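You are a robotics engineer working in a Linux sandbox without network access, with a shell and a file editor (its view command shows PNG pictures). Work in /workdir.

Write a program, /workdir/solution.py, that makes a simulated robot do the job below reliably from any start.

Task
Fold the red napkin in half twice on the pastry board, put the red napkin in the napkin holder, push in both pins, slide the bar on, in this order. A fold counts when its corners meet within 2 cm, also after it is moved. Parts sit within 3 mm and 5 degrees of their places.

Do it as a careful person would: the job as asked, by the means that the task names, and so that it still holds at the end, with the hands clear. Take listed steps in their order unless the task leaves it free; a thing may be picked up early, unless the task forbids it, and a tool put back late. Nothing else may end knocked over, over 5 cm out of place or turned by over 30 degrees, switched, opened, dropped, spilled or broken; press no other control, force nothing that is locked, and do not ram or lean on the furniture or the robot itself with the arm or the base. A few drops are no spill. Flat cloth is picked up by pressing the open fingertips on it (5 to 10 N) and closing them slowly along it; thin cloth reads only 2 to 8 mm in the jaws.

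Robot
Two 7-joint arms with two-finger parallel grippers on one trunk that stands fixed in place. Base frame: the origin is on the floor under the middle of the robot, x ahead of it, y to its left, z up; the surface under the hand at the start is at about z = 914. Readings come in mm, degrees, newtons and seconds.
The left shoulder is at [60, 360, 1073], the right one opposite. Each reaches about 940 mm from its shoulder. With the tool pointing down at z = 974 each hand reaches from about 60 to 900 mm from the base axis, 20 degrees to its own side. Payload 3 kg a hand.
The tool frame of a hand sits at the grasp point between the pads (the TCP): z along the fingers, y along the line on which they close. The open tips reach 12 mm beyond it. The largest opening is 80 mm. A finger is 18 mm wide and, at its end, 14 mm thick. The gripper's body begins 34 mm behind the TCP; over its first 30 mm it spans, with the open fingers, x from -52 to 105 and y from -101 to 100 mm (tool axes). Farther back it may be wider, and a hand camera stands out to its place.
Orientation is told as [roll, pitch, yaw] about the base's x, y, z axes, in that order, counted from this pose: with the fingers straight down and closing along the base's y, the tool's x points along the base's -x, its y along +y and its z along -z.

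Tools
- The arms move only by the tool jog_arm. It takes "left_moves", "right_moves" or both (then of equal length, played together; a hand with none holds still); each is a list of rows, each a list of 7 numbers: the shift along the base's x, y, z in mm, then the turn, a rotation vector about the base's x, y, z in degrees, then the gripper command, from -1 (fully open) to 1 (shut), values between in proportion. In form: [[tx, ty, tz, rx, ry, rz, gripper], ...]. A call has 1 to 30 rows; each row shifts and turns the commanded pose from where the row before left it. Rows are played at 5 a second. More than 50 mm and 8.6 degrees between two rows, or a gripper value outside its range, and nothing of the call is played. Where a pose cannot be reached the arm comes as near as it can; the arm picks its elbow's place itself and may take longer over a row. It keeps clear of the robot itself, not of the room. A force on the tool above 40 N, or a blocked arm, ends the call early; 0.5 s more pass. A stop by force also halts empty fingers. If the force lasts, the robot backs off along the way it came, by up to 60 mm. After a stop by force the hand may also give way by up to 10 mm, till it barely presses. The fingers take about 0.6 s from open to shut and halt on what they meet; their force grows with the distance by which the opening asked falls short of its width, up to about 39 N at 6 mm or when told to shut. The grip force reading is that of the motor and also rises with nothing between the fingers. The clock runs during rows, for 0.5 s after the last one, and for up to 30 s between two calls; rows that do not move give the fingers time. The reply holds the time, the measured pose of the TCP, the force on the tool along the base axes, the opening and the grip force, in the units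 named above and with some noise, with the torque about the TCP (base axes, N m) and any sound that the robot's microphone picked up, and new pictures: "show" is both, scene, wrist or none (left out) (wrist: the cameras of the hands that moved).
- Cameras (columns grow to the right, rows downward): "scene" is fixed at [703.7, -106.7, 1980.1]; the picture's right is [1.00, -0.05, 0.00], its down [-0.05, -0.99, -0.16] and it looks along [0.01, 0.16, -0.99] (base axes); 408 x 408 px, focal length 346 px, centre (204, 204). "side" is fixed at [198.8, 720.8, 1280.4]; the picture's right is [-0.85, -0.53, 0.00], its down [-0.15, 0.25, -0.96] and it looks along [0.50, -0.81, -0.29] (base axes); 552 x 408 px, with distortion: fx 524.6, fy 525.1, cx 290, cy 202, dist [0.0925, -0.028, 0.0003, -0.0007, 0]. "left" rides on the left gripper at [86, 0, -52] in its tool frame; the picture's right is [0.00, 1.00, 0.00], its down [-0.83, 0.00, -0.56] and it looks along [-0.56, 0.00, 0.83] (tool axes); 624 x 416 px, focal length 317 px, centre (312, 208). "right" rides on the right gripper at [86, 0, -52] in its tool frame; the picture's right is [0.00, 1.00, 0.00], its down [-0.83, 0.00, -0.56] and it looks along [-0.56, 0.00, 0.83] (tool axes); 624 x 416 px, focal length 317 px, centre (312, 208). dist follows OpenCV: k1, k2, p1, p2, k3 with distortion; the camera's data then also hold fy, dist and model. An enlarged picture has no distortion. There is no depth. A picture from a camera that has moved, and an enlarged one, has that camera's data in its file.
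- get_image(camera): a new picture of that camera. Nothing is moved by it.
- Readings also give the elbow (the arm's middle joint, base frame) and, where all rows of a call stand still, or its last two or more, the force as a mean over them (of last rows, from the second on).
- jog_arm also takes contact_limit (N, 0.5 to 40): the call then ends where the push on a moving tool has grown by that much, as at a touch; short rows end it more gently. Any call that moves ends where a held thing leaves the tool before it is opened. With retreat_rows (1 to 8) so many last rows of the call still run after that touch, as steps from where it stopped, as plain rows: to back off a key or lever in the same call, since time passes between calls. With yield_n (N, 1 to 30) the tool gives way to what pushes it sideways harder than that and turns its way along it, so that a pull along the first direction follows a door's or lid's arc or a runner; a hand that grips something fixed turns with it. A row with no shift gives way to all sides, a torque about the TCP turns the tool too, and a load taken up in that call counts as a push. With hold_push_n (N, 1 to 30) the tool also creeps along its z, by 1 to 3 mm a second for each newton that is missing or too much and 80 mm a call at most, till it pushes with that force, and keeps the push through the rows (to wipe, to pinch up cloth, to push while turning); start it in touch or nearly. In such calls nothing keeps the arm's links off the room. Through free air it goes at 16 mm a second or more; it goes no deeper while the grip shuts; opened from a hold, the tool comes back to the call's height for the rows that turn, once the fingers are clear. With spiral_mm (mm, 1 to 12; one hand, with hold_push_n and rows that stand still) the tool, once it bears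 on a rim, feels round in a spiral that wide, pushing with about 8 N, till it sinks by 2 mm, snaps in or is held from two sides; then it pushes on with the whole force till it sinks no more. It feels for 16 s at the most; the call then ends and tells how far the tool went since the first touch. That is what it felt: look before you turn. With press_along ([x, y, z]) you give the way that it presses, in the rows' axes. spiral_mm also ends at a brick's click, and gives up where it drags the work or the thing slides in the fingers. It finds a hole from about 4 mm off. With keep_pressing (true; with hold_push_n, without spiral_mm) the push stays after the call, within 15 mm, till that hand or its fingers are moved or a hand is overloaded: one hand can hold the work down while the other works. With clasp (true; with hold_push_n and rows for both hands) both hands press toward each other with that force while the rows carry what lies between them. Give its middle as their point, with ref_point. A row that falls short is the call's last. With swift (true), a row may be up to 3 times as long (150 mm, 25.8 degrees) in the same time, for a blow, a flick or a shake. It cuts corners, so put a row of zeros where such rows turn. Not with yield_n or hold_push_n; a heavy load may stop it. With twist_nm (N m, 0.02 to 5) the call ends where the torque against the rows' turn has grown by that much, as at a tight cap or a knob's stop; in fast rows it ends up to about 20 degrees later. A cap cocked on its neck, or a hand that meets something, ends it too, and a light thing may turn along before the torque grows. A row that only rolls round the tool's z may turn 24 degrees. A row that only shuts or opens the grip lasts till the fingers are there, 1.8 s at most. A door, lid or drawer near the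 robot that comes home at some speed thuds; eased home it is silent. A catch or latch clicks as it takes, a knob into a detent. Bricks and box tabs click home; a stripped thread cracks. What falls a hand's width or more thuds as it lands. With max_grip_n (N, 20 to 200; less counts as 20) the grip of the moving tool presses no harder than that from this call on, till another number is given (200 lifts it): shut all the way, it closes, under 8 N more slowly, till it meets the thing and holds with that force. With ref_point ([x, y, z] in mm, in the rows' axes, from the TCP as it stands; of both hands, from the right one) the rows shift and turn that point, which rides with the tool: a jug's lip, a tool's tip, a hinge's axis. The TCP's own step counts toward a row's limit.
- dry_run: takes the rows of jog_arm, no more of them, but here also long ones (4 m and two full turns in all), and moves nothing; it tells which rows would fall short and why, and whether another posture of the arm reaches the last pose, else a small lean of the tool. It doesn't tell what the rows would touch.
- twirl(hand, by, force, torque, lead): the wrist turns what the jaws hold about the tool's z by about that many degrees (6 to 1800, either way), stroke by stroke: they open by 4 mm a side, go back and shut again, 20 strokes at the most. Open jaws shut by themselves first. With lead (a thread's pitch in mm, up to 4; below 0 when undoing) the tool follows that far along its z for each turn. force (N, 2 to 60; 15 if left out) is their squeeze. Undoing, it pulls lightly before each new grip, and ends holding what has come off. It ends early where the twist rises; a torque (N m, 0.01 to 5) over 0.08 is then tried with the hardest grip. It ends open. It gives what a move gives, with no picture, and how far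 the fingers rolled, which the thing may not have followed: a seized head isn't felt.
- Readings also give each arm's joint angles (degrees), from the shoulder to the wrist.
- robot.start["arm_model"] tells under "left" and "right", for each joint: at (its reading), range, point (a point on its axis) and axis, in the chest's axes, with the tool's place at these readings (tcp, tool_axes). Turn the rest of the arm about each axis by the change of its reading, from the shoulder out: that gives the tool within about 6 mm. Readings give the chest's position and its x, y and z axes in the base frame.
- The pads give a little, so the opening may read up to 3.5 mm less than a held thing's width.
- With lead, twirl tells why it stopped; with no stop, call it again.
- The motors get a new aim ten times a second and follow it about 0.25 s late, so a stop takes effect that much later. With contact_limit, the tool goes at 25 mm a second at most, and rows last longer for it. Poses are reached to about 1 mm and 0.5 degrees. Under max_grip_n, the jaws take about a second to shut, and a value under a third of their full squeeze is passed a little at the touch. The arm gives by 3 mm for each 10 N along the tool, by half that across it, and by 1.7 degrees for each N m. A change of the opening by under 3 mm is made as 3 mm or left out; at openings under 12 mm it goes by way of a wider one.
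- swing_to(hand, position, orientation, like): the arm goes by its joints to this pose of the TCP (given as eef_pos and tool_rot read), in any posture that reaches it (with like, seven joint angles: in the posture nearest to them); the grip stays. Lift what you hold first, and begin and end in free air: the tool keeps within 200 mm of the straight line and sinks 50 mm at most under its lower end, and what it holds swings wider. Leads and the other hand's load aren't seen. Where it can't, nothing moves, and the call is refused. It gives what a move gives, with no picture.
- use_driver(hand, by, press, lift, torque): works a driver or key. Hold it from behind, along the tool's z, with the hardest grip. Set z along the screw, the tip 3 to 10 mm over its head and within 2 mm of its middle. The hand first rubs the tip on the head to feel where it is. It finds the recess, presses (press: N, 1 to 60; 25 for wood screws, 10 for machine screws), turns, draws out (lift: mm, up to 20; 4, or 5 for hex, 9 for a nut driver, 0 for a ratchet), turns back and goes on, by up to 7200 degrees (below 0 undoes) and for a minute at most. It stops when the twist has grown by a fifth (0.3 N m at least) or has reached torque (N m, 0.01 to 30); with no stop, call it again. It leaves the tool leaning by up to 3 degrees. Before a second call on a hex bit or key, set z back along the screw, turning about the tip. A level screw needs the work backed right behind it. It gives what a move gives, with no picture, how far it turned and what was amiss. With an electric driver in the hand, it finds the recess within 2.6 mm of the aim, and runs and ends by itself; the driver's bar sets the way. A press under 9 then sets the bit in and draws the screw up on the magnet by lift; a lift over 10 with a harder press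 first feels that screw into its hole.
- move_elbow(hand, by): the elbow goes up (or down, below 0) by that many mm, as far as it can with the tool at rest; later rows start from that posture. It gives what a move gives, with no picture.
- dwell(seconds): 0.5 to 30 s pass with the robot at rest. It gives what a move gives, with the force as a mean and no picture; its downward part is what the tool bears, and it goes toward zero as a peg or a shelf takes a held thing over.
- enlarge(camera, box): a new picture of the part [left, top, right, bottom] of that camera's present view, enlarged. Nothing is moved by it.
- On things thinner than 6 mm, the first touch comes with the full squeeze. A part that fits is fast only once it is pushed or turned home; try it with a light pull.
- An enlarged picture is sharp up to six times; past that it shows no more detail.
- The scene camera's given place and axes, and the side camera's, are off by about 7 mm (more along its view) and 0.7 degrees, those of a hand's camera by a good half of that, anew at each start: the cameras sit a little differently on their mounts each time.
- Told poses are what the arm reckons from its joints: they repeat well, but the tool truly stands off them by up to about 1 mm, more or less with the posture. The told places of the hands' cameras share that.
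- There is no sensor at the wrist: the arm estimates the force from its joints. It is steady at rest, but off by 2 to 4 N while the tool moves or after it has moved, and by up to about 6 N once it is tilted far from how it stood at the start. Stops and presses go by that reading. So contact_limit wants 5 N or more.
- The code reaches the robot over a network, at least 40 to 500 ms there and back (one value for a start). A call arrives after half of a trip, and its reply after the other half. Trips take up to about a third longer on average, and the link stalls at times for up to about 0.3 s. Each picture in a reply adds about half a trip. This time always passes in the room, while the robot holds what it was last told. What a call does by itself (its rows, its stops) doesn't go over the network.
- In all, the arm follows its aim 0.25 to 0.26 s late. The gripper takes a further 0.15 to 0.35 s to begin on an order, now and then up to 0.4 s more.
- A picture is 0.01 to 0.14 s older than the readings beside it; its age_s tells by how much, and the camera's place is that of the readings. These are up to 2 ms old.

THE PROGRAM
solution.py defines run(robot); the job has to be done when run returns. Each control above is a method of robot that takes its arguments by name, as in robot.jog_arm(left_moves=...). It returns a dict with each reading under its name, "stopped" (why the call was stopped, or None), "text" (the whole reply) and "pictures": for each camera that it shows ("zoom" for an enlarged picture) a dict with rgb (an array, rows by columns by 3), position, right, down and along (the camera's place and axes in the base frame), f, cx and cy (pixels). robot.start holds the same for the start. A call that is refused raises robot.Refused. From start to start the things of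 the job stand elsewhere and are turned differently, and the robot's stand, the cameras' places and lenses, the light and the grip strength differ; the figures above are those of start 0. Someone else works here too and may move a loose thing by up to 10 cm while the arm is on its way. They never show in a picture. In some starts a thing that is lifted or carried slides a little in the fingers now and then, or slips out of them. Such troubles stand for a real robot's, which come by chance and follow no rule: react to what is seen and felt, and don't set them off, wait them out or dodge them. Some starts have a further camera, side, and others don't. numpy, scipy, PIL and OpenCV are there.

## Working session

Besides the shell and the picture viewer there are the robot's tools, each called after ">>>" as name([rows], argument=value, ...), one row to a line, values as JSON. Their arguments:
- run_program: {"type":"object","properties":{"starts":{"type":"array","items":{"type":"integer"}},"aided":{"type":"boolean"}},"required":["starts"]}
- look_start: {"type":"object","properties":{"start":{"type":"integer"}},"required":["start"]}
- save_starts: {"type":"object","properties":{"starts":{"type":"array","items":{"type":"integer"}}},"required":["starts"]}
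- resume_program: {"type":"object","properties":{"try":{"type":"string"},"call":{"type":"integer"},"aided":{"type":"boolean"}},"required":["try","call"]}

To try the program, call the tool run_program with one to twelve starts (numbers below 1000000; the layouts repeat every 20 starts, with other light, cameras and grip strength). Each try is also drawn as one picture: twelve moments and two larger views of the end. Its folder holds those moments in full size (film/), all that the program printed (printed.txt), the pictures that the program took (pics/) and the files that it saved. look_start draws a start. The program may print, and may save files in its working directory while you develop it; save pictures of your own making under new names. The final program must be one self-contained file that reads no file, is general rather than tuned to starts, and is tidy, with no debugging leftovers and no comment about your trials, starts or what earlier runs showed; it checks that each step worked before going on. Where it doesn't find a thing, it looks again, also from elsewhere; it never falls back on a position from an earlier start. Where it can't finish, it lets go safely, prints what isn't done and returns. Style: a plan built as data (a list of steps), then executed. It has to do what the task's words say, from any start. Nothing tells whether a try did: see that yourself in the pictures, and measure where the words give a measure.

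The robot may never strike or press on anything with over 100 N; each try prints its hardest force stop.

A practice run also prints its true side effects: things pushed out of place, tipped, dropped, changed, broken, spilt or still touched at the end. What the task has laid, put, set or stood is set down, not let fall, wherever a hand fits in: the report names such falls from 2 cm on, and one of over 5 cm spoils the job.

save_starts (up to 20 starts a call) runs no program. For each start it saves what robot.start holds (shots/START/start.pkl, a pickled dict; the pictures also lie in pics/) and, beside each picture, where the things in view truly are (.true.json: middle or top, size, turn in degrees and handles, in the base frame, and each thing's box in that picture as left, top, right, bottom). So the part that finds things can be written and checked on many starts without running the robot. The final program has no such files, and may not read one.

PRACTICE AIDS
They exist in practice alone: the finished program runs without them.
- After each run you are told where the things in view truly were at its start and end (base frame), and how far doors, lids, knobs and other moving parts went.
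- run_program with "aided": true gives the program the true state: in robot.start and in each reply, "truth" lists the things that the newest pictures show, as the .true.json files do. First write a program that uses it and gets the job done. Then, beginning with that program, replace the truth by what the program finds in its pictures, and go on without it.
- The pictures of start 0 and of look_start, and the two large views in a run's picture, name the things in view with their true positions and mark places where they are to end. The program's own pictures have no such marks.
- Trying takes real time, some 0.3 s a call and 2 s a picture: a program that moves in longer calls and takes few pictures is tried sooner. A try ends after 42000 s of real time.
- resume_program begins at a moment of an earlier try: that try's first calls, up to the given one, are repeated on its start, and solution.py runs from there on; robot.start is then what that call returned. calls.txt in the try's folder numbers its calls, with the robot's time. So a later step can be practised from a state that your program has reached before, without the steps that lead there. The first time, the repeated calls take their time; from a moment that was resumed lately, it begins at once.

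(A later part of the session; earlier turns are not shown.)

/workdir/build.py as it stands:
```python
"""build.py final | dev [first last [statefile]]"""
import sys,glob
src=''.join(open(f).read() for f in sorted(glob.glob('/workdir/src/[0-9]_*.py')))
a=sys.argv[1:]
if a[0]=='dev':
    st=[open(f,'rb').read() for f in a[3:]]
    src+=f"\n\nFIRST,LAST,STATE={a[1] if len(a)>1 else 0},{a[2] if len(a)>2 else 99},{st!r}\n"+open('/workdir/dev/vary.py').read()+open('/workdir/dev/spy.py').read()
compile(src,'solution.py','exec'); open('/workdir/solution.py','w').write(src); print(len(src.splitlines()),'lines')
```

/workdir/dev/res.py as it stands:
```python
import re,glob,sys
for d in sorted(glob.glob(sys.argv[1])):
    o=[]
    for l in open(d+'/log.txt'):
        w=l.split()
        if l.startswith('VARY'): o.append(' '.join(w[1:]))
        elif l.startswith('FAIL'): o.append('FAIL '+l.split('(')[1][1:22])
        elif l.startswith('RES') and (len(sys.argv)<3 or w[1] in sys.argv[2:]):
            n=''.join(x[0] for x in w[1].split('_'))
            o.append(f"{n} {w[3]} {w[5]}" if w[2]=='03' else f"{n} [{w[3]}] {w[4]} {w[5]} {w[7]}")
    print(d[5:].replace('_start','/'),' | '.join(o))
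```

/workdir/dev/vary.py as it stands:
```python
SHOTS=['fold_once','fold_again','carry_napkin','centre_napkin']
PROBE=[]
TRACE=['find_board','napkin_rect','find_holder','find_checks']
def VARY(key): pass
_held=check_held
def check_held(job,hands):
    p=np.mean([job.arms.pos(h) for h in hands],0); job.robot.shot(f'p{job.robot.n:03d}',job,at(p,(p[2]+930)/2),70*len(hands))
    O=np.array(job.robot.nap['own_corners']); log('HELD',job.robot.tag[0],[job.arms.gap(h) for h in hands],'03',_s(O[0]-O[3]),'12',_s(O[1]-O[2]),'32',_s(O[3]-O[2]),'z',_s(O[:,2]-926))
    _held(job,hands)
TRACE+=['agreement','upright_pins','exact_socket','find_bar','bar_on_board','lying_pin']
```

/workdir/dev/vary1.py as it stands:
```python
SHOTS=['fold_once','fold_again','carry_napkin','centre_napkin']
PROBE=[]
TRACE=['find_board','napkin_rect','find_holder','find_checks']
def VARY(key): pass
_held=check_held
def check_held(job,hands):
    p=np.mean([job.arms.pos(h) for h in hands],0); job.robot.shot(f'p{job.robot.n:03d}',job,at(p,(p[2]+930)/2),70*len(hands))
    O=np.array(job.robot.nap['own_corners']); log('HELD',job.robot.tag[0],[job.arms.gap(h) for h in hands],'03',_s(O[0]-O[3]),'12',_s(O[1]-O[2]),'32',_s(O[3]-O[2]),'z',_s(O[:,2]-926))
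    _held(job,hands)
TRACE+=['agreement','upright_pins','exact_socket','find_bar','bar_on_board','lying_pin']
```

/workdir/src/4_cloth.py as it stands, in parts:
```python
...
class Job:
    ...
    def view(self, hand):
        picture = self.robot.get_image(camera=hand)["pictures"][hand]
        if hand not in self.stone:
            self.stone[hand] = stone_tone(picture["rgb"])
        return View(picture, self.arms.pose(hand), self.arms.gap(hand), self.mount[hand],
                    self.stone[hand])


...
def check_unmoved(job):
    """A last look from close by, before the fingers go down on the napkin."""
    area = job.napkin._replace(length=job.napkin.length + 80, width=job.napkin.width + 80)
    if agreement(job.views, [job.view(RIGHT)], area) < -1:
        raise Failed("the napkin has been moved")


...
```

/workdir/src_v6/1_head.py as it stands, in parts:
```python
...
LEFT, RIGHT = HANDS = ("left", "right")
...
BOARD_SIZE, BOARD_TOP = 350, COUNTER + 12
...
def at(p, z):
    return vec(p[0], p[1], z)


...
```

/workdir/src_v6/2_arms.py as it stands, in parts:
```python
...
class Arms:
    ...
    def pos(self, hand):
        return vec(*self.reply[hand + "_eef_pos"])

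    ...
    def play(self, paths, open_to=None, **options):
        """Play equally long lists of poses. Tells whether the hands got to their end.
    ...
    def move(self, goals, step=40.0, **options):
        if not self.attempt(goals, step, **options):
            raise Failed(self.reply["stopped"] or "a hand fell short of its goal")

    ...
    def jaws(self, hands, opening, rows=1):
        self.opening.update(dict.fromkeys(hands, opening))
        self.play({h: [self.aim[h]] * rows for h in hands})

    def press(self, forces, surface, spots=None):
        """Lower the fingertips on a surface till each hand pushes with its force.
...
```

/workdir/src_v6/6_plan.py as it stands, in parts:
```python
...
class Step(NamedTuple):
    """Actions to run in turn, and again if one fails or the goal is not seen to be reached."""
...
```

>>> run_program(starts=[40,42,46,52,56,48,33,37,60,62,67,71], aided=true)

```text
start 40: the program ran to its end; ended at 295 s after 194 calls; force stops 0; side effects: none; picture: runs/041_start40/film.png
truly, at the start (base frame, mm): red napkin middle [755.0, 17.0, 927.0], its own corners [[606.0, 157.0, 915.0], [612.0, -124.0, 915.0], [905.0, -128.0, 927.0], [900.0, 166.0, 927.0]], 97% lying open; pastry board top [809.0, 14.0, 926.0], turned -89.0 degrees; napkin holder top [690.0, -300.0, 922.0], turned 0.0 degrees; weight bar middle [666.0, 314.0, 923.0], turned -3.0 degrees; brass pin middle [647.0, 370.0, 946.0], turned -92.0 degrees; brass pin middle [697.0, 368.0, 946.0], turned -92.0 degrees; napkin holder middle [690.0, -300.0, 927.0], turned 0.0 degrees; bottle stopper middle [661.0, 253.0, 924.0], turned -174.0 degrees; pin block middle [672.0, 369.0, 924.0], turned -2.0 degrees
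truly, at the end (base frame, mm): red napkin middle [692.0, -300.0, 924.0], its own corners [[761.0, -227.0, 925.0], [758.0, -227.0, 924.0], [764.0, -231.0, 923.0], [761.0, -226.0, 926.0]], 25% lying open; pastry board top [809.0, 13.0, 926.0], turned -89.0 degrees; napkin holder top [690.0, -300.0, 922.0], turned 0.0 degrees; weight bar middle [691.0, -300.0, 949.0], turned 0.0 degrees; brass pin middle [574.0, -300.0, 950.0], turned -94.0 degrees; brass pin middle [806.0, -299.0, 950.0], turned -93.0 degrees; pin block middle [675.0, 369.0, 924.0], turned -2.0 degrees; napkin holder middle [690.0, -300.0, 927.0], turned 0.0 degrees; bottle stopper middle [661.0, 253.0, 924.0], turned -174.0 degrees; cutlery drawer middle [736.0, -255.0, 786.0], slid to 0.0 (shut 0.0, open 380.0); towel drawer middle [737.0, 172.0, 787.0], slid to 0.0 (shut 0.0, open 380.0); pastry board middle [809.0, 13.0, 920.0], turned -89.0 degrees; tea towel middle [960.0, 501.0, 917.0], its own corners [[793.0, 615.0, 915.0], [795.0, 611.0, 917.0], [802.0, 612.0, 918.0], [807.0, 612.0, 920.0]], 27% lying open
truly, parts that move: cutlery drawer slides from 0 (shut) to 380 (open) mm: 0 at the start, 0 to 0 on the way, 0 at the end; towel drawer slides from 0 (shut) to 380 (open) mm: 0 at the start, 0 to 0 on the way, 0 at the end; wrap drawer slides from 0 (shut) to 380 (open) mm: 0 at the start, 0 to 0 on the way, 0 at the end
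Done.

start 42: the program ran to its end; ended at 326 s after 187 calls; force stops 0; side effects: none; picture: runs/041_start42/film.png
truly, at the start (base frame, mm): red napkin middle [750.0, 35.0, 927.0], its own corners [[593.0, 166.0, 915.0], [612.0, -114.0, 927.0], [908.0, -101.0, 927.0], [887.0, 192.0, 926.0]], 97% lying open; pastry board top [792.0, 6.0, 926.0], turned -91.0 degrees; napkin holder top [690.0, -300.0, 922.0], turned 0.0 degrees; weight bar middle [701.0, 310.0, 923.0], turned 5.0 degrees; brass pin middle [705.0, 397.0, 946.0], turned -71.0 degrees; brass pin middle [752.0, 413.0, 946.0], turned -71.0 degrees; napkin holder middle [690.0, -300.0, 927.0], turned 0.0 degrees; pastry board middle [792.0, 6.0, 920.0], turned -91.0 degrees; bottle stopper middle [661.0, 253.0, 924.0], turned -174.0 degrees; cutlery drawer middle [736.0, -255.0, 786.0], slid to 0.0 (shut 0.0, open 380.0)
truly, at the end (base frame, mm): red napkin middle [689.0, -298.0, 925.0], its own corners [[749.0, -217.0, 925.0], [745.0, -213.0, 923.0], [772.0, -240.0, 923.0], [757.0, -229.0, 925.0]], 28% lying open; pastry board top [793.0, 6.0, 926.0], turned -91.0 degrees; napkin holder top [690.0, -300.0, 922.0], turned 0.0 degrees; weight bar middle [692.0, -298.0, 949.0], turned 0.0 degrees; brass pin middle [807.0, -299.0, 950.0], turned -75.0 degrees; brass pin middle [575.0, -298.0, 950.0], turned -75.0 degrees; napkin holder middle [690.0, -300.0, 927.0], turned 0.0 degrees; bottle stopper middle [661.0, 253.0, 924.0], turned -174.0 degrees; pin block middle [731.0, 405.0, 924.0], turned 19.0 degrees; cutlery drawer middle [736.0, -255.0, 786.0], slid to 0.0 (shut 0.0, open 380.0); towel drawer middle [737.0, 172.0, 787.0], slid to 0.0 (shut 0.0, open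 380.0); wrap drawer middle [740.0, 527.0, 789.0], slid to 0.0 (shut 0.0, open 380.0); pastry board middle [793.0, 6.0, 920.0], turned -91.0 degrees; tea towel middle [960.0, 501.0, 917.0], its own corners [[793.0, 615.0, 915.0], [795.0, 611.0, 917.0], [802.0, 612.0, 918.0], [807.0, 612.0, 920.0]], 27% lying open
truly, parts that move: cutlery drawer slides from 0 (shut) to 380 (open) mm: 0 at the start, 0 to 0 on the way, 0 at the end; towel drawer slides from 0 (shut) to 380 (open) mm: 0 at the start, 0 to 0 on the way, 0 at the end; wrap drawer slides from 0 (shut) to 380 (open) mm: 0 at the start, 0 to 0 on the way, 0 at the end
Done.

start 46: the program ran to its end; ended at 483 s after 364 calls; force stops 0; side effects: none; picture: runs/041_start46/film.png
truly, at the start (base frame, mm): red napkin middle [724.0, -9.0, 926.0], its own corners [[575.0, 132.0, 915.0], [579.0, -149.0, 915.0], [873.0, -154.0, 927.0], [870.0, 140.0, 927.0]], 97% lying open; pastry board top [807.0, -38.0, 926.0], turned -90.0 degrees; napkin holder top [690.0, -350.0, 922.0], turned 0.0 degrees; weight bar middle [669.0, 257.0, 923.0], turned 4.0 degrees; brass pin middle [705.0, 327.0, 946.0], turned -57.0 degrees; brass pin middle [747.0, 354.0, 946.0], turned -57.0 degrees; bottle stopper middle [661.0, 203.0, 924.0], turned -174.0 degrees; napkin holder middle [690.0, -350.0, 927.0], turned 0.0 degrees; pin block middle [726.0, 341.0, 924.0], turned 33.0 degrees; pastry board middle [807.0, -38.0, 920.0], turned -90.0 degrees; cutlery drawer middle [736.0, -305.0, 786.0], slid to 0.0 (shut 0.0, open 380.0); towel drawer middle [737.0, 122.0, 787.0], slid to 0.0 (shut 0.0, open 380.0)
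truly, at the end (base frame, mm): red napkin middle [692.0, -353.0, 924.0], its own corners [[764.0, -282.0, 925.0], [760.0, -282.0, 924.0], [767.0, -286.0, 923.0], [764.0, -281.0, 926.0]], 26% lying open; pastry board top [807.0, -40.0, 926.0], turned -90.0 degrees; napkin holder top [690.0, -350.0, 922.0], turned 0.0 degrees; weight bar middle [690.0, -352.0, 949.0], turned 0.0 degrees; brass pin middle [806.0, -351.0, 950.0], turned -53.0 degrees; brass pin middle [573.0, -350.0, 950.0], turned -45.0 degrees; napkin holder middle [690.0, -350.0, 927.0], turned 0.0 degrees; pin block middle [722.0, 340.0, 924.0], turned 34.0 degrees; bottle stopper middle [661.0, 203.0, 924.0], turned -174.0 degrees; cutlery drawer middle [736.0, -305.0, 786.0], slid to 0.0 (shut 0.0, open 380.0); wrap drawer middle [740.0, 477.0, 789.0], slid to 0.0 (shut 0.0, open 380.0); towel drawer middle [737.0, 122.0, 787.0], slid to 0.0 (shut 0.0, open 380.0); pastry board middle [807.0, -40.0, 920.0], turned -90.0 degrees; tea towel middle [960.0, 451.0, 917.0], its own corners [[793.0, 565.0, 915.0], [795.0, 561.0, 917.0], [802.0, 562.0, 918.0], [807.0, 562.0, 920.0]], 27% lying open
truly, parts that move: cutlery drawer slides from 0 (shut) to 380 (open) mm: 0 at the start, 0 to 0 on the way, 0 at the end; towel drawer slides from 0 (shut) to 380 (open) mm: 0 at the start, 0 to 0 on the way, 0 at the end; wrap drawer slides from 0 (shut) to 380 (open) mm: 0 at the start, 0 to 0 on the way, 0 at the end
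put in the near pin: stopped in row 3 (left hand): the held thing left the tool; the commanded pose is now the measured one
put in the near pin: stopped in row 3 (left hand): the held thing left the tool; the commanded pose is now the measured one
Done.

start 52: the program ran to its end; ended at 311 s after 199 calls; force stops 0; side effects: none; picture: runs/041_start52/film.png
truly, at the start (base frame, mm): red napkin middle [731.0, 40.0, 927.0], its own corners [[583.0, 181.0, 915.0], [587.0, -100.0, 915.0], [880.0, -105.0, 927.0], [877.0, 189.0, 927.0]], 97% lying open; pastry board top [786.0, 19.0, 926.0], turned -88.0 degrees; napkin holder top [690.0, -300.0, 922.0], turned 0.0 degrees; weight bar middle [778.0, 369.0, 923.0], turned -91.0 degrees; brass pin middle [672.0, 322.0, 946.0], turned -58.0 degrees; brass pin middle [714.0, 348.0, 946.0], turned -58.0 degrees; bottle stopper middle [661.0, 253.0, 924.0], turned -174.0 degrees; napkin holder middle [690.0, -300.0, 927.0], turned 0.0 degrees; pin block middle [693.0, 335.0, 924.0], turned 32.0 degrees
truly, at the end (base frame, mm): red napkin middle [691.0, -301.0, 924.0], its own corners [[760.0, -228.0, 925.0], [758.0, -230.0, 924.0], [764.0, -232.0, 923.0], [762.0, -228.0, 926.0]], 25% lying open; pastry board top [786.0, 13.0, 926.0], turned -87.0 degrees; napkin holder top [690.0, -300.0, 922.0], turned 0.0 degrees; weight bar middle [690.0, -299.0, 949.0], turned 0.0 degrees; brass pin middle [806.0, -300.0, 950.0], turned -54.0 degrees; brass pin middle [574.0, -300.0, 950.0], turned -53.0 degrees; pin block middle [693.0, 335.0, 924.0], turned 32.0 degrees; napkin holder middle [690.0, -300.0, 927.0], turned 0.0 degrees; bottle stopper middle [661.0, 253.0, 924.0], turned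 -174.0 degrees; cutlery drawer middle [736.0, -255.0, 786.0], slid to 0.0 (shut 0.0, open 380.0); towel drawer middle [737.0, 172.0, 787.0], slid to 0.0 (shut 0.0, open 380.0); wrap drawer middle [740.0, 527.0, 789.0], slid to 0.0 (shut 0.0, open 380.0); pastry board middle [786.0, 13.0, 920.0], turned -87.0 degrees; tea towel middle [960.0, 501.0, 917.0], its own corners [[793.0, 615.0, 915.0], [795.0, 611.0, 917.0], [802.0, 612.0, 918.0], [807.0, 612.0, 920.0]], 27% lying open
truly, parts that move: cutlery drawer slides from 0 (shut) to 380 (open) mm: 0 at the start, 0 to 0 on the way, 0 at the end; towel drawer slides from 0 (shut) to 380 (open) mm: 0 at the start, 0 to 0 on the way, 0 at the end; wrap drawer slides from 0 (shut) to 380 (open) mm: 0 at the start, 0 to 0 on the way, 0 at the end
Done.

start 56: the program ran to its end; ended at 255 s after 192 calls; force stops 0; side effects: none; picture: runs/041_start56/film.png
truly, at the start (base frame, mm): red napkin middle [745.0, 10.0, 927.0], its own corners [[586.0, 139.0, 915.0], [609.0, -141.0, 927.0], [905.0, -123.0, 927.0], [879.0, 169.0, 927.0]], 97% lying open; pastry board top [787.0, 7.0, 926.0], turned -89.0 degrees; napkin holder top [690.0, -300.0, 922.0], turned 0.0 degrees; weight bar middle [672.0, 322.0, 923.0], turned 6.0 degrees; brass pin middle [706.0, 423.0, 946.0], turned -108.0 degrees; brass pin middle [754.0, 407.0, 946.0], turned -108.0 degrees; napkin holder middle [690.0, -300.0, 927.0], turned 0.0 degrees; bottle stopper middle [661.0, 253.0, 924.0], turned -174.0 degrees; pin block middle [730.0, 415.0, 924.0], turned -18.0 degrees; pastry board middle [787.0, 7.0, 920.0], turned -89.0 degrees; cutlery drawer middle [736.0, -255.0, 786.0], slid to 0.0 (shut 0.0,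 open 380.0)
truly, at the end (base frame, mm): red napkin middle [692.0, -301.0, 924.0], its own corners [[762.0, -229.0, 925.0], [759.0, -230.0, 924.0], [765.0, -234.0, 923.0], [763.0, -230.0, 926.0]], 26% lying open; pastry board top [787.0, 1.0, 926.0], turned -88.0 degrees; napkin holder top [690.0, -300.0, 922.0], turned 0.0 degrees; weight bar middle [690.0, -300.0, 949.0], turned 0.0 degrees; brass pin middle [574.0, -301.0, 950.0], turned -105.0 degrees; brass pin middle [806.0, -300.0, 950.0], turned -105.0 degrees; napkin holder middle [690.0, -300.0, 927.0], turned 0.0 degrees; bottle stopper middle [661.0, 253.0, 924.0], turned -174.0 degrees; pin block middle [730.0, 415.0, 924.0], turned -18.0 degrees; cutlery drawer middle [736.0, -255.0, 786.0], slid to 0.0 (shut 0.0, open 380.0); towel drawer middle [737.0, 172.0, 787.0], slid to 0.0 (shut 0.0, open 380.0); pastry board middle [787.0, 1.0, 920.0], turned -88.0 degrees; tea towel middle [960.0, 501.0, 917.0], its own corners [[793.0, 615.0, 915.0], [795.0, 611.0, 917.0], [802.0, 612.0, 918.0], [807.0, 612.0, 920.0]], 27% lying open
truly, parts that move: cutlery drawer slides from 0 (shut) to 380 (open) mm: 0 at the start, 0 to 0 on the way, 0 at the end; towel drawer slides from 0 (shut) to 380 (open) mm: 0 at the start, 0 to 0 on the way, 0 at the end; wrap drawer slides from 0 (shut) to 380 (open) mm: 0 at the start, 0 to 0 on the way, 0 at the end
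Done.

start 48: the program ran to its end; ended at 310 s after 187 calls; force stops 0; side effects: none; picture: runs/041_start48/film.png
truly, at the start (base frame, mm): red napkin middle [757.0, 6.0, 927.0], its own corners [[610.0, 152.0, 927.0], [606.0, -129.0, 924.0], [901.0, -144.0, 927.0], [908.0, 149.0, 927.0]], 98% lying open; pastry board top [794.0, 11.0, 926.0], turned -88.0 degrees; napkin holder top [690.0, -300.0, 922.0], turned 0.0 degrees; weight bar middle [708.0, 317.0, 923.0], turned 4.0 degrees; brass pin middle [576.0, 423.0, 946.0], turned -117.0 degrees; brass pin middle [621.0, 401.0, 946.0], turned -117.0 degrees; bottle stopper middle [661.0, 253.0, 924.0], turned -174.0 degrees; pin block middle [598.0, 412.0, 924.0], turned -27.0 degrees; napkin holder middle [690.0, -300.0, 927.0], turned 0.0 degrees; pastry board middle [794.0, 11.0, 920.0], turned -88.0 degrees; cutlery drawer middle [736.0, -255.0, 786.0], slid to 0.0 (shut 0.0, open 380.0)
truly, at the end (base frame, mm): red napkin middle [690.0, -302.0, 925.0], its own corners [[751.0, -221.0, 925.0], [755.0, -224.0, 924.0], [761.0, -228.0, 923.0], [748.0, -228.0, 926.0]], 26% lying open; pastry board top [794.0, 11.0, 926.0], turned -88.0 degrees; napkin holder top [690.0, -300.0, 922.0], turned 0.0 degrees; weight bar middle [691.0, -301.0, 949.0], turned 0.0 degrees; brass pin middle [574.0, -300.0, 950.0], turned -111.0 degrees; brass pin middle [806.0, -300.0, 950.0], turned -112.0 degrees; pin block middle [600.0, 412.0, 924.0], turned -27.0 degrees; napkin holder middle [690.0, -300.0, 927.0], turned 0.0 degrees; bottle stopper middle [661.0, 253.0, 924.0], turned -174.0 degrees; cutlery drawer middle [736.0, -255.0, 786.0], slid to 0.0 (shut 0.0, open 380.0); towel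 drawer middle [737.0, 172.0, 787.0], slid to 0.0 (shut 0.0, open 380.0); wrap drawer middle [740.0, 527.0, 789.0], slid to 0.0 (shut 0.0, open 380.0); pastry board middle [794.0, 11.0, 920.0], turned -88.0 degrees; tea towel middle [960.0, 501.0, 917.0], its own corners [[793.0, 615.0, 915.0], [795.0, 611.0, 917.0], [802.0, 612.0, 918.0], [807.0, 612.0, 920.0]], 27% lying open
truly, parts that move: cutlery drawer slides from 0 (shut) to 380 (open) mm: 0 at the start, 0 to 0 on the way, 0 at the end; towel drawer slides from 0 (shut) to 380 (open) mm: 0 at the start, 0 to 0 on the way, 0 at the end; wrap drawer slides from 0 (shut) to 380 (open) mm: 0 at the start, 0 to 0 on the way, 0 at the end
Done.

start 33: the program ran to its end; ended at 272 s after 186 calls; force stops 0; side effects: none; picture: runs/041_start33/film.png
truly, at the start (base frame, mm): red napkin middle [744.0, -12.0, 928.0], its own corners [[596.0, 133.0, 927.0], [593.0, -148.0, 927.0], [889.0, -161.0, 927.0], [894.0, 132.0, 927.0]], 99% lying open; pastry board top [763.0, -20.0, 926.0], turned -87.0 degrees; napkin holder top [690.0, -350.0, 922.0], turned 0.0 degrees; weight bar middle [701.0, 270.0, 923.0], turned 5.0 degrees; brass pin middle [646.0, 379.0, 946.0], turned -100.0 degrees; brass pin middle [696.0, 371.0, 946.0], turned -100.0 degrees; bottle stopper middle [661.0, 203.0, 924.0], turned -174.0 degrees; pin block middle [671.0, 375.0, 924.0], turned -10.0 degrees; napkin holder middle [690.0, -350.0, 927.0], turned 0.0 degrees; pastry board middle [763.0, -20.0, 920.0], turned -87.0 degrees
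truly, at the end (base frame, mm): red napkin middle [693.0, -353.0, 924.0], its own corners [[762.0, -278.0, 925.0], [756.0, -278.0, 923.0], [765.0, -286.0, 923.0], [764.0, -281.0, 925.0]], 26% lying open; pastry board top [763.0, -20.0, 926.0], turned -87.0 degrees; napkin holder top [690.0, -350.0, 922.0], turned 0.0 degrees; weight bar middle [689.0, -349.0, 949.0], turned 0.0 degrees; brass pin middle [574.0, -350.0, 950.0], turned -100.0 degrees; brass pin middle [805.0, -350.0, 950.0], turned -103.0 degrees; pin block middle [669.0, 375.0, 924.0], turned -10.0 degrees; napkin holder middle [690.0, -350.0, 927.0], turned 0.0 degrees; bottle stopper middle [661.0, 203.0, 924.0], turned -174.0 degrees; pastry board middle [763.0, -20.0, 920.0], turned -87.0 degrees; tea towel middle [960.0, 451.0, 917.0], its own corners [[793.0, 565.0, 915.0], [795.0, 561.0, 917.0], [802.0, 562.0, 918.0], [807.0, 562.0, 920.0]], 27% lying open
truly, parts that move: towel drawer slides from 0 (shut) to 380 (open) mm: 0 at the start, 0 to 0 on the way, 0 at the end; cutlery drawer slides from 0 (shut) to 380 (open) mm: 0 at the start, 0 to 0 on the way, 0 at the end; wrap drawer slides from 0 (shut) to 380 (open) mm: 0 at the start, 0 to 0 on the way, 0 at the end
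Done.

start 37: the program ran to its end; ended at 564 s after 457 calls; force stops 0; side effects: none; picture: runs/041_start37/film.png
truly, at the start (base frame, mm): red napkin middle [758.0, 42.0, 927.0], its own corners [[606.0, 182.0, 927.0], [612.0, -99.0, 927.0], [908.0, -103.0, 927.0], [904.0, 191.0, 927.0]], 98% lying open; pastry board top [742.0, 14.0, 926.0], turned -91.0 degrees; napkin holder top [690.0, -300.0, 922.0], turned 0.0 degrees; weight bar middle [728.0, 302.0, 923.0], turned 1.0 degrees; brass pin middle [608.0, 382.0, 946.0], turned -66.0 degrees; brass pin middle [654.0, 402.0, 946.0], turned -66.0 degrees; bottle stopper middle [661.0, 253.0, 924.0], turned -174.0 degrees; napkin holder middle [690.0, -300.0, 927.0], turned 0.0 degrees; pin block middle [631.0, 392.0, 924.0], turned 24.0 degrees; pastry board middle [742.0, 14.0, 920.0], turned -91.0 degrees
truly, at the end (base frame, mm): red napkin middle [692.0, -304.0, 924.0], its own corners [[764.0, -233.0, 925.0], [760.0, -233.0, 924.0], [764.0, -235.0, 923.0], [763.0, -232.0, 926.0]], 26% lying open; pastry board top [742.0, 13.0, 926.0], turned -91.0 degrees; napkin holder top [689.0, -301.0, 922.0], turned 0.0 degrees; weight bar middle [728.0, 302.0, 923.0], turned 1.0 degrees; brass pin middle [805.0, -302.0, 950.0], turned -75.0 degrees; brass pin middle [636.0, -15.0, 930.0], turned 0.0 degrees; napkin holder middle [689.0, -301.0, 927.0], turned 0.0 degrees; pin block middle [630.0, 392.0, 924.0], turned 24.0 degrees; bottle stopper middle [661.0, 253.0, 924.0], turned -174.0 degrees; cutlery drawer middle [736.0, -255.0, 786.0], slid to 0.0 (shut 0.0, open 380.0); towel drawer middle [737.0, 172.0, 787.0], slid to 0.0 (shut 0.0, open 380.0); pastry board middle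 [742.0, 13.0, 920.0], turned -91.0 degrees; wrap drawer middle [740.0, 527.0, 789.0], slid to 0.0 (shut 0.0, open 380.0); tea towel middle [960.0, 501.0, 917.0], its own corners [[793.0, 615.0, 915.0], [795.0, 611.0, 917.0], [802.0, 612.0, 918.0], [807.0, 612.0, 920.0]], 27% lying open
truly, parts that move: cutlery drawer slides from 0 (shut) to 380 (open) mm: 0 at the start, 0 to 0 on the way, 0 at the end; towel drawer slides from 0 (shut) to 380 (open) mm: 0 at the start, 0 to 0 on the way, 0 at the end; wrap drawer slides from 0 (shut) to 380 (open) mm: 0 at the start, 0 to 0 on the way, 0 at the end
put in the far pin: stopped in row 3 (left hand): the held thing left the tool; the commanded pose is now the measured one
put in the far pin: stopped in row 3 (left hand): the held thing left the tool; the commanded pose is now the measured one
put in the far pin: stopped in row 1 (right hand): the held thing left the tool; the commanded pose is now the measured one
put in the near pin: stopped in row 3 (left hand): the held thing left the tool; the commanded pose is now the measured one
put in the near pin: stopped in row 1 (left hand): the held thing left the tool; the commanded pose is now the measured one
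put in the near pin: the pin is not where it should be
put in the near pin: the pin is not where it should be
put in the near pin: the pin is not where it should be
put in the near pin: the pin is not where it should be
Not done: put in the near pin; push the near pin home; slide the bar on; take the hands away

start 60: the program ran to its end; ended at 285 s after 191 calls; force stops 0; side effects: none; picture: runs/041_start60/film.png
truly, at the start (base frame, mm): red napkin middle [755.0, 17.0, 927.0], its own corners [[606.0, 157.0, 915.0], [612.0, -124.0, 915.0], [905.0, -128.0, 927.0], [900.0, 166.0, 927.0]], 97% lying open; pastry board top [809.0, 14.0, 926.0], turned -89.0 degrees; napkin holder top [690.0, -300.0, 922.0], turned 0.0 degrees; weight bar middle [666.0, 314.0, 923.0], turned -3.0 degrees; brass pin middle [647.0, 370.0, 946.0], turned -92.0 degrees; brass pin middle [697.0, 368.0, 946.0], turned -92.0 degrees; pin block middle [672.0, 369.0, 924.0], turned -2.0 degrees; bottle stopper middle [661.0, 253.0, 924.0], turned -174.0 degrees; napkin holder middle [690.0, -300.0, 927.0], turned 0.0 degrees; wrap drawer middle [740.0, 527.0, 789.0], slid to 0.0 (shut 0.0, open 380.0); pastry board middle [809.0, 14.0, 920.0], turned -89.0 degrees; cutlery drawer middle [736.0, -255.0, 786.0], slid to 0.0 (shut 0.0, open 380.0); towel drawer middle [737.0, 172.0, 787.0], slid to 0.0 (shut 0.0, open 380.0)
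truly, at the end (base frame, mm): red napkin middle [691.0, -298.0, 924.0], its own corners [[762.0, -226.0, 925.0], [759.0, -227.0, 924.0], [765.0, -231.0, 923.0], [763.0, -226.0, 926.0]], 25% lying open; pastry board top [809.0, 9.0, 926.0], turned -89.0 degrees; napkin holder top [690.0, -300.0, 922.0], turned 0.0 degrees; weight bar middle [690.0, -301.0, 949.0], turned 0.0 degrees; brass pin middle [574.0, -301.0, 950.0], turned -90.0 degrees; brass pin middle [806.0, -300.0, 950.0], turned -91.0 degrees; pin block middle [674.0, 369.0, 924.0], turned -2.0 degrees; napkin holder middle [690.0, -300.0, 927.0], turned 0.0 degrees; bottle stopper middle [661.0, 253.0, 924.0], turned -174.0 degrees; cutlery drawer middle [736.0, -255.0, 786.0], slid to 0.0 (shut 0.0, open 380.0); towel drawer middle [737.0, 172.0, 787.0], slid to 0.0 (shut 0.0, open 380.0); wrap drawer middle [740.0, 527.0, 789.0], slid to 0.0 (shut 0.0, open 380.0); pastry board middle [809.0, 9.0, 920.0], turned -89.0 degrees; tea towel middle [960.0, 501.0, 917.0], its own corners [[793.0, 615.0, 915.0], [795.0, 611.0, 917.0], [802.0, 612.0, 918.0], [807.0, 612.0, 920.0]], 27% lying open
truly, parts that move: wrap drawer slides from 0 (shut) to 380 (open) mm: 0 at the start, 0 to 0 on the way, 0 at the end; cutlery drawer slides from 0 (shut) to 380 (open) mm: 0 at the start, 0 to 0 on the way, 0 at the end; towel drawer slides from 0 (shut) to 380 (open) mm: 0 at the start, 0 to 0 on the way, 0 at the end
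Done.

start 62: the program ran to its end; ended at 330 s after 198 calls; force stops 0; side effects: none; picture: runs/041_start62/film.png
truly, at the start (base frame, mm): red napkin middle [750.0, 35.0, 927.0], its own corners [[593.0, 166.0, 915.0], [612.0, -114.0, 927.0], [908.0, -101.0, 927.0], [887.0, 192.0, 926.0]], 97% lying open; pastry board top [792.0, 6.0, 926.0], turned -91.0 degrees; napkin holder top [690.0, -300.0, 922.0], turned 0.0 degrees; weight bar middle [701.0, 310.0, 923.0], turned 5.0 degrees; brass pin middle [705.0, 397.0, 946.0], turned -71.0 degrees; brass pin middle [752.0, 413.0, 946.0], turned -71.0 degrees; napkin holder middle [690.0, -300.0, 927.0], turned 0.0 degrees; pastry board middle [792.0, 6.0, 920.0], turned -91.0 degrees; cutlery drawer middle [736.0, -255.0, 786.0], slid to 0.0 (shut 0.0, open 380.0)
truly, at the end (base frame, mm): red napkin middle [692.0, -300.0, 924.0], its own corners [[762.0, -229.0, 925.0], [760.0, -230.0, 924.0], [766.0, -234.0, 923.0], [763.0, -228.0, 926.0]], 25% lying open; pastry board top [793.0, 6.0, 926.0], turned -91.0 degrees; napkin holder top [690.0, -300.0, 922.0], turned 0.0 degrees; weight bar middle [689.0, -302.0, 949.0], turned 0.0 degrees; brass pin middle [806.0, -300.0, 950.0], turned -75.0 degrees; brass pin middle [574.0, -301.0, 950.0], turned -75.0 degrees; napkin holder middle [690.0, -300.0, 927.0], turned 0.0 degrees; bottle stopper middle [661.0, 253.0, 924.0], turned -174.0 degrees; pin block middle [726.0, 405.0, 924.0], turned 19.0 degrees; cutlery drawer middle [736.0, -255.0, 786.0], slid to 0.0 (shut 0.0, open 380.0); towel drawer middle [737.0, 172.0, 787.0], slid to 0.0 (shut 0.0, open 380.0); wrap drawer middle [740.0, 527.0, 789.0], slid to 0.0 (shut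 0.0, open 380.0); pastry board middle [793.0, 6.0, 920.0], turned -91.0 degrees; tea towel middle [960.0, 501.0, 917.0], its own corners [[793.0, 615.0, 915.0], [795.0, 611.0, 917.0], [802.0, 612.0, 918.0], [807.0, 612.0, 920.0]], 27% lying open
truly, parts that move: cutlery drawer slides from 0 (shut) to 380 (open) mm: 0 at the start, 0 to 0 on the way, 0 at the end; towel drawer slides from 0 (shut) to 380 (open) mm: 0 at the start, 0 to 0 on the way, 0 at the end; wrap drawer slides from 0 (shut) to 380 (open) mm: 0 at the start, 0 to 0 on the way, 0 at the end
Done.

start 67: the program ran to its end; ended at 297 s after 188 calls; force stops 0; side effects: none; picture: runs/041_start67/film.png
truly, at the start (base frame, mm): red napkin middle [752.0, -31.0, 927.0], its own corners [[602.0, 110.0, 920.0], [606.0, -171.0, 927.0], [902.0, -176.0, 927.0], [898.0, 118.0, 927.0]], 98% lying open; pastry board top [784.0, -22.0, 926.0], turned -93.0 degrees; napkin holder top [690.0, -350.0, 922.0], turned 0.0 degrees; weight bar middle [572.0, 313.0, 923.0], turned 88.0 degrees; brass pin middle [673.0, 274.0, 946.0], turned -74.0 degrees; brass pin middle [721.0, 288.0, 946.0], turned -74.0 degrees; napkin holder middle [690.0, -350.0, 927.0], turned 0.0 degrees; bottle stopper middle [661.0, 203.0, 924.0], turned -174.0 degrees; pin block middle [697.0, 281.0, 924.0], turned 16.0 degrees; pastry board middle [784.0, -22.0, 920.0], turned -93.0 degrees; cutlery drawer middle [736.0, -305.0, 786.0], slid to 0.0 (shut 0.0, open 380.0)
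truly, at the end (base frame, mm): red napkin middle [694.0, -352.0, 924.0], its own corners [[761.0, -277.0, 925.0], [760.0, -281.0, 924.0], [767.0, -285.0, 923.0], [764.0, -280.0, 926.0]], 26% lying open; pastry board top [784.0, -24.0, 926.0], turned -93.0 degrees; napkin holder top [690.0, -350.0, 922.0], turned 0.0 degrees; weight bar middle [689.0, -351.0, 949.0], turned 180.0 degrees; brass pin middle [806.0, -350.0, 950.0], turned -75.0 degrees; brass pin middle [574.0, -351.0, 950.0], turned -75.0 degrees; napkin holder middle [690.0, -350.0, 927.0], turned 0.0 degrees; pin block middle [698.0, 281.0, 924.0], turned 16.0 degrees; bottle stopper middle [661.0, 203.0, 924.0], turned -174.0 degrees; cutlery drawer middle [736.0, -305.0, 786.0], slid to 0.0 (shut 0.0, open 380.0); wrap drawer middle [740.0, 477.0, 789.0], slid to 0.0 (shut 0.0, open 380.0); towel drawer middle [737.0, 122.0, 787.0], slid to 0.0 (shut 0.0, open 380.0); pastry board middle [784.0, -24.0, 920.0], turned -93.0 degrees; tea towel middle [960.0, 451.0, 917.0], its own corners [[793.0, 565.0, 915.0], [795.0, 561.0, 917.0], [802.0, 562.0, 918.0], [807.0, 562.0, 920.0]], 27% lying open
truly, parts that move: cutlery drawer slides from 0 (shut) to 380 (open) mm: 0 at the start, 0 to 0 on the way, 0 at the end; towel drawer slides from 0 (shut) to 380 (open) mm: 0 at the start, 0 to 0 on the way, 0 at the end; wrap drawer slides from 0 (shut) to 380 (open) mm: 0 at the start, 0 to 0 on the way, 0 at the end
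Done.

start 71: the program ran to its end; ended at 399 s after 255 calls; force stops 0; side effects: none; picture: runs/041_start71/film.png
truly, at the start (base frame, mm): red napkin middle [728.0, 9.0, 928.0], its own corners [[563.0, 133.0, 927.0], [596.0, -146.0, 927.0], [892.0, -120.0, 927.0], [858.0, 172.0, 927.0]], 98% lying open; pastry board top [736.0, 25.0, 926.0], turned -88.0 degrees; napkin holder top [690.0, -300.0, 922.0], turned 0.0 degrees; weight bar middle [727.0, 319.0, 923.0], turned 6.0 degrees; brass pin middle [599.0, 405.0, 946.0], turned -109.0 degrees; brass pin middle [647.0, 388.0, 946.0], turned -109.0 degrees; pin block middle [623.0, 396.0, 924.0], turned -19.0 degrees; bottle stopper middle [661.0, 253.0, 924.0], turned -174.0 degrees; pastry board middle [736.0, 25.0, 920.0], turned -88.0 degrees; napkin holder middle [690.0, -300.0, 927.0], turned 0.0 degrees
truly, at the end (base frame, mm): red napkin middle [690.0, -293.0, 924.0], its own corners [[755.0, -217.0, 925.0], [755.0, -218.0, 924.0], [760.0, -221.0, 923.0], [759.0, -219.0, 925.0]], 26% lying open; pastry board top [736.0, 25.0, 926.0], turned -88.0 degrees; napkin holder top [690.0, -300.0, 922.0], turned 0.0 degrees; weight bar middle [727.0, 319.0, 923.0], turned 6.0 degrees; brass pin middle [594.0, 58.0, 954.0], turned -14.0 degrees; brass pin middle [806.0, -300.0, 950.0], turned -105.0 degrees; napkin holder middle [690.0, -300.0, 927.0], turned 0.0 degrees; pin block middle [621.0, 397.0, 924.0], turned -19.0 degrees; bottle stopper middle [661.0, 253.0, 924.0], turned -174.0 degrees; cutlery drawer middle [736.0, -255.0, 786.0], slid to 0.0 (shut 0.0, open 380.0); towel drawer middle [737.0, 172.0, 787.0], slid to 0.0 (shut 0.0, open 380.0); pastry board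 middle [736.0, 25.0, 920.0], turned -88.0 degrees; wrap drawer middle [740.0, 527.0, 789.0], slid to 0.0 (shut 0.0, open 380.0); tea towel middle [960.0, 501.0, 917.0], its own corners [[793.0, 615.0, 915.0], [795.0, 611.0, 917.0], [802.0, 612.0, 918.0], [807.0, 612.0, 920.0]], 27% lying open
truly, parts that move: cutlery drawer slides from 0 (shut) to 380 (open) mm: 0 at the start, 0 to 0 on the way, 0 at the end; towel drawer slides from 0 (shut) to 380 (open) mm: 0 at the start, 0 to 0 on the way, 0 at the end; wrap drawer slides from 0 (shut) to 380 (open) mm: 0 at the start, 0 to 0 on the way, 0 at the end
put in the near pin: stopped in row 5 (right hand): the held thing left the tool; the commanded pose is now the measured one
put in the near pin: the pin is not where it should be
put in the near pin: the pin is not where it should be
put in the near pin: the pin is not where it should be
put in the near pin: the pin is not where it should be
put in the near pin: the pin is not where it should be
Not done: put in the near pin; push the near pin home; slide the bar on; take the hands away
```

```bash
cd /workdir; python3 dev/res.py 'runs/041*'; for d in runs/041*; do echo -n "${d: -2} "; grep -h 'HELD c' $d/log.txt | cut -d' ' -f3 | tr '\n' ' '; grep -h agreement $d/log.txt | awk '{print $3}' | tr '\n' ' '; echo; done
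```

```text
041/33 fo -3,1,0 -3,2,0 | fa [14] -4,11,2 -10,10,0 -1,9,2 | cn [12] -3,7,2 -9,8,0 -1,5,2
041/37 fo -2,1,0 -3,3,0 | fa [6] -1,3,2 -5,3,1 -1,4,3 | cn [5] 0,3,2 -4,2,1 -1,3,3 | FAIL stopped in row 3  | FAIL stopped in row 3  | FAIL stopped in row 1  | FAIL stopped in row 3  | FAIL stopped in row 1  | FAIL the pin is not where  | FAIL the pin is not where  | FAIL the pin is not where  | FAIL the pin is not where 
041/40 fo -3,1,0 -4,2,0 | fa [8] -3,3,2 -7,3,1 -4,4,3 | cn [7] -3,3,2 -6,3,1 -3,4,3
041/42 fo -2,-1,-1 -5,1,0 | fa [38] -26,19,1 -30,24,0 -24,22,2 | cn [37] -22,23,2 -26,26,0 -15,10,2
041/46 fo -3,2,0 -4,2,0 | fa [8] -3,5,2 -7,4,1 -3,5,3 | cn [8] -3,4,2 -7,4,1 -3,5,3 | FAIL stopped in row 3  | FAIL stopped in row 3 
041/48 fo -4,2,0 -4,3,0 | fa [8] -3,6,2 -7,4,1 -1,5,2 | cn [13] -10,8,2 -6,5,1 -13,1,3
041/52 fo -4,2,0 -4,3,0 | fa [8] -5,4,2 -8,2,1 -2,4,3 | cn [6] -4,4,2 -6,2,1 -2,4,3
041/56 fo -3,2,0 -3,2,0 | fa [9] -5,5,2 -8,4,1 -3,4,3 | cn [7] -3,5,2 -6,4,1 -2,4,3
041/60 fo -3,0,0 -4,2,0 | fa [10] -6,4,2 -9,3,1 -5,5,3 | cn [8] -3,4,2 -7,4,1 -3,5,3
041/62 fo -4,1,0 -4,2,0 | fa [10] -7,6,2 -9,5,1 -6,7,3 | cn [7] -3,5,2 -5,4,1 -3,6,3
041/67 fo -3,2,0 -3,4,0 | fa [12] -8,9,2 -9,6,1 -4,6,2 | cn [10] -6,8,2 -7,4,1 -3,5,3
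041/71 fo -3,2,0 -4,3,0 | fa [7] -5,5,2 -6,3,1 -1,2,2 | cn [7] -5,4,2 -5,3,1 -1,2,2 | FAIL stopped in row 5  | FAIL the pin is not where  | FAIL the pin is not where  | FAIL the pin is not where  | FAIL the pin is not where  | FAIL the pin is not where 
33 [2.6] [2.6] [2.6] 0.9 0.9 0.9 
37 [3.0] [2.9] [2.9] 0.8 0.9 0.9 
40 [2.7] [2.7] [2.7] 0.9 0.9 1.0 
42 [2.0] [2.0] [2.0] 0.8 0.8 0.9 
46 [3.2] [3.0] [3.0] 0.8 0.9 0.9 
48 [7.3] [2.8] [2.8] 0.9 0.9 1.0 
52 [4.6] [4.3] [4.3] 0.8 0.9 0.9 
56 [2.7] [2.7] [2.7] 0.9 0.9 0.9 
60 [4.5] [2.8] [2.8] 0.9 0.9 1.0 
62 [7.1] [2.8] [2.8] 0.8 0.9 1.0 
67 [3.3] [2.0] [2.0] 0.9 0.9 0.9 
71 [5.9] [1.7] [2.9] 0.9 0.9 0.9 
```

```bash
cd /workdir && sed -i 's/area) < -1:/area) < 0.45:/' src/4_cloth.py; rm -rf src_v6; cp -r src src_v6; for s in 42 62; do sed -n '/ACT fold_again/,/RES/p' runs/041_start$s/log.txt | grep -v view | cut -c1-110; done; D=1 W=330 python3 grid.py v/g.png 4 $(for s in 42 62; do ls runs/041_start$s/v*fold_again*.png; ls runs/041_start$s/s_p*.png | sed -n 5,7p; done) && echo ok
```

```text
ACT fold_again
  #36 t=54.5/8 | l 599.9,331,1091.6 r0,-0,-90 F0.1,-0.9,1.5 g79.9 | r 694.9,15.3,973.3 r-0,0,-1 F1.6,-0.9,-0.7
    = agreement 0.8
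  #38 t=56.3/4 | r 694.7,15.4,944.2 r-0,0,-1 F0.4,-0.3,-0.1 g79.9  
  #39 t=57.8/11 | r 694.9,15.7,938.9 r-0,0,-1 F0.6,-1,6.5 g79.9  
  #40 t=58.8/10 | r 695.1,15.8,938.9 r-0,0,-1 F0.2,-1.3,7.9 g79.9  
  #41 t=65.0/88 | r 695.1,16.1,938.9 r-0,-0,-1 F-0.3,0,7.1 g27.7  
  #42 t=66.4/19 | r 694,15.5,946.5 r-0,0,-1 F1.1,0,-1.2 g27.1  
  #43 t=67.8/11 | r 694.1,15.6,946.9 r-0,0,-1 F1.1,0.1,-1.3 g11.6  
  #44 t=70.7/34 | r 694.6,15.5,1056.8 r-0,0,-1 F1.1,0.3,1.6 g11.6  
      T red napkin 765,39,927 769,-10,927 773,-5,927 768,49,927 top 1066.0 open 0.16
HELD f [11.6] 03 -3,-10,0 12 -4,-5,0 32 -5,54,0 z 1,1,1,1
  #46 t=75.2/35 | r 696.7,-30.2,1051.7 r0,0,9 F2.6,1.1,-0.3 g11.6  
      T red napkin 754,27,928 753,29,927 777,-2,927 757,31,927 top 1061.0 open 0.14
HELD f [11.6] 03 -3,-4,1 12 -24,31,0 32 -20,33,0 z 2,1,1,1
  #48 t=79.2/31 | r 712.8,-128,946.1 r12,0,10 F0.8,2,0.5 g11.6  
      T red napkin 756,9,928 752,14,927 782,-10,927 758,11,929 top 954.0 open 0.27
HELD f [11.6] 03 -2,-2,-1 12 -30,24,0 32 -24,21,2 z 2,1,1,3
  #50 t=81.1/14 | r 712.9,-128.7,945.9 r12,0,10 F0.5,1.3,0 g49.5  
  #51 t=82.8/3 | r 715.8,-140.8,996.5 r12,0,10 F0.2,1.3,0.9 g49.5  
      T red napkin 756,9,928 752,14,927 782,-10,927 758,12,929 top 945.0 open 0.28
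RES fold_again spread 38 -26,19,1 -30,24,0 0,0,0 -24,22,2
ACT fold_again
  #36 t=60.6/7 | l 599.3,330.7,1090.7 r0,-0,-90 F0.1,1.2,0 g79.4 | r 692.8,16.9,972.8 r-0,0,-1 F-0.8,-1.5,0.8 
    = agreement 0.9
  #38 t=62.3/4 | r 691.9,17.2,944.4 r-0,0,-0 F-0.8,0.4,2.5 g79.6  
  #39 t=63.8/12 | r 692.3,17.2,939.7 r0,-0,-0 F-3.2,-1.4,9.7 g79.6  
  #40 t=64.8/11 | r 692.4,17.3,939.7 r0,-0,-0 F-3.4,-1.9,11.3 g79.6  
  #41 t=70.9/93 | r 692.7,17.3,939.7 r0,-0,-0 F-0.2,-0.6,8.1 g27.1  
  #42 t=72.3/20 | r 692.3,17.1,947.7 r0,0,-0 F-2.1,-0.4,-0.7 g26.8  
  #43 t=73.7/19 | r 692.2,17,947.5 r0,0,-0 F-2.1,-0.3,-0.7 g2.9  
  #44 t=76.6/33 | r 691.9,16.5,1057.9 r0,0,-0 F0.4,-0.6,-1.7 g2.9  
      T red napkin 766,44,927 765,-5,927 766,-26,927 770,41,928 top 1067.0 open 0.14
HELD f [2.9] 03 -4,3,-1 12 -1,21,0 32 4,67,1 z 1,1,1,2
  #46 t=81.1/42 | r 695.3,-29.1,1052.6 r0,0,8 F-1,-0.3,0.3 g2.9  
      T red napkin 767,12,927 764,10,927 772,4,927 768,14,927 top 1062.0 open 0.1
HELD f [2.9] 03 -1,-2,0 12 -8,6,0 32 -4,10,0 z 1,1,1,1
  #48 t=85.0/37 | r 709.7,-127.5,946.7 r12,0,8 F-1.2,0.1,0.8 g2.9  
      T red napkin 764,6,929 762,5,928 771,0,927 765,7,930 top 957.0 open 0.23
HELD f [2.9] 03 -1,-1,-1 12 -9,5,1 32 -6,7,3 z 3,2,1,4
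  #50 t=87.2/20 | r 709.2,-127.6,946 r12,0,8 F-0.7,-0.1,1 g49.7  
  #51 t=88.8/11 | r 710.9,-139.7,995.9 r12,0,8 F0.2,-2,-1 g49.7  
      T red napkin 764,6,929 762,5,928 771,0,927 765,7,930 top 939.0 open 0.26
RES fold_again spread 10 -7,6,2 -9,5,1 0,0,0 -6,7,3
ok
```

View /workdir/v/g.png

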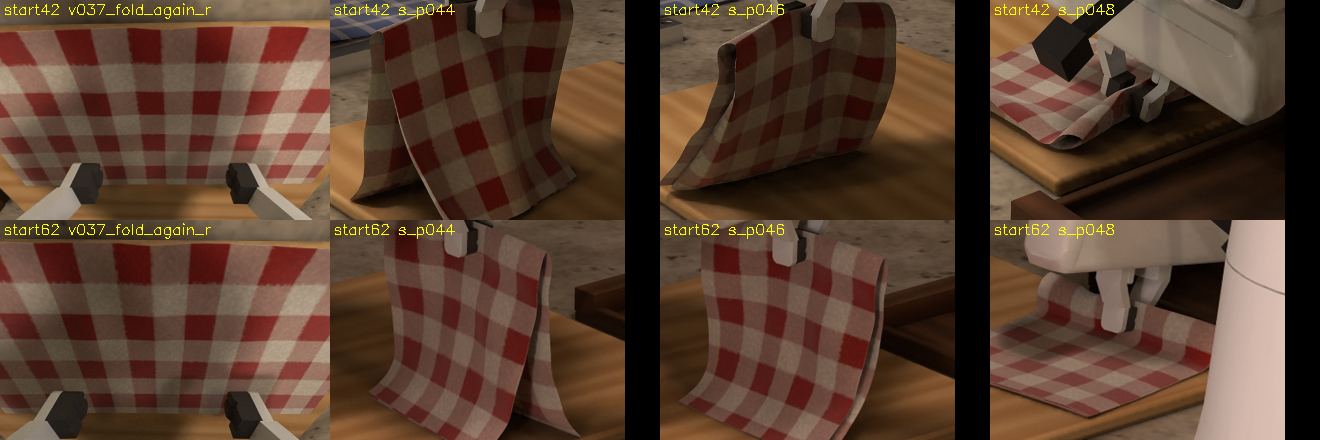

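```bash
cd /workdir && cp dev/vary1.py dev/vary.py && cat >> dev/vary.py <<'E'
def probe(job):
    arms=job.arms; hands=[RIGHT]
    def shot(n):
        job.view(RIGHT); job.robot.shot(f'p{job.robot.n:03d}_{n}',job,at(arms.pos(RIGHT),935),55)
    touch = arms.press(dict.fromkeys(hands, 9), BOARD_TOP + 1)
    for o,n in ((66,4),(45,6),(28,5)):
        arms.play({h: [arms.aim[h]] * n for h in hands}, open_to=o); shot(o)
    arms.move({h: (at(arms.aim[h][0], touch[h] + 9), None) for h in hands}, step=6)
    arms.jaws(hands, 0); shot(0)
TEST=[Step('p',[probe])]
E
ls runs/041_start42/state_3*; python3 build.py dev 0 9 runs/041_start42/state_35.pkl
```

```text
runs/041_start42/state_32.pkl
runs/041_start42/state_35.pkl
1363 lines
```

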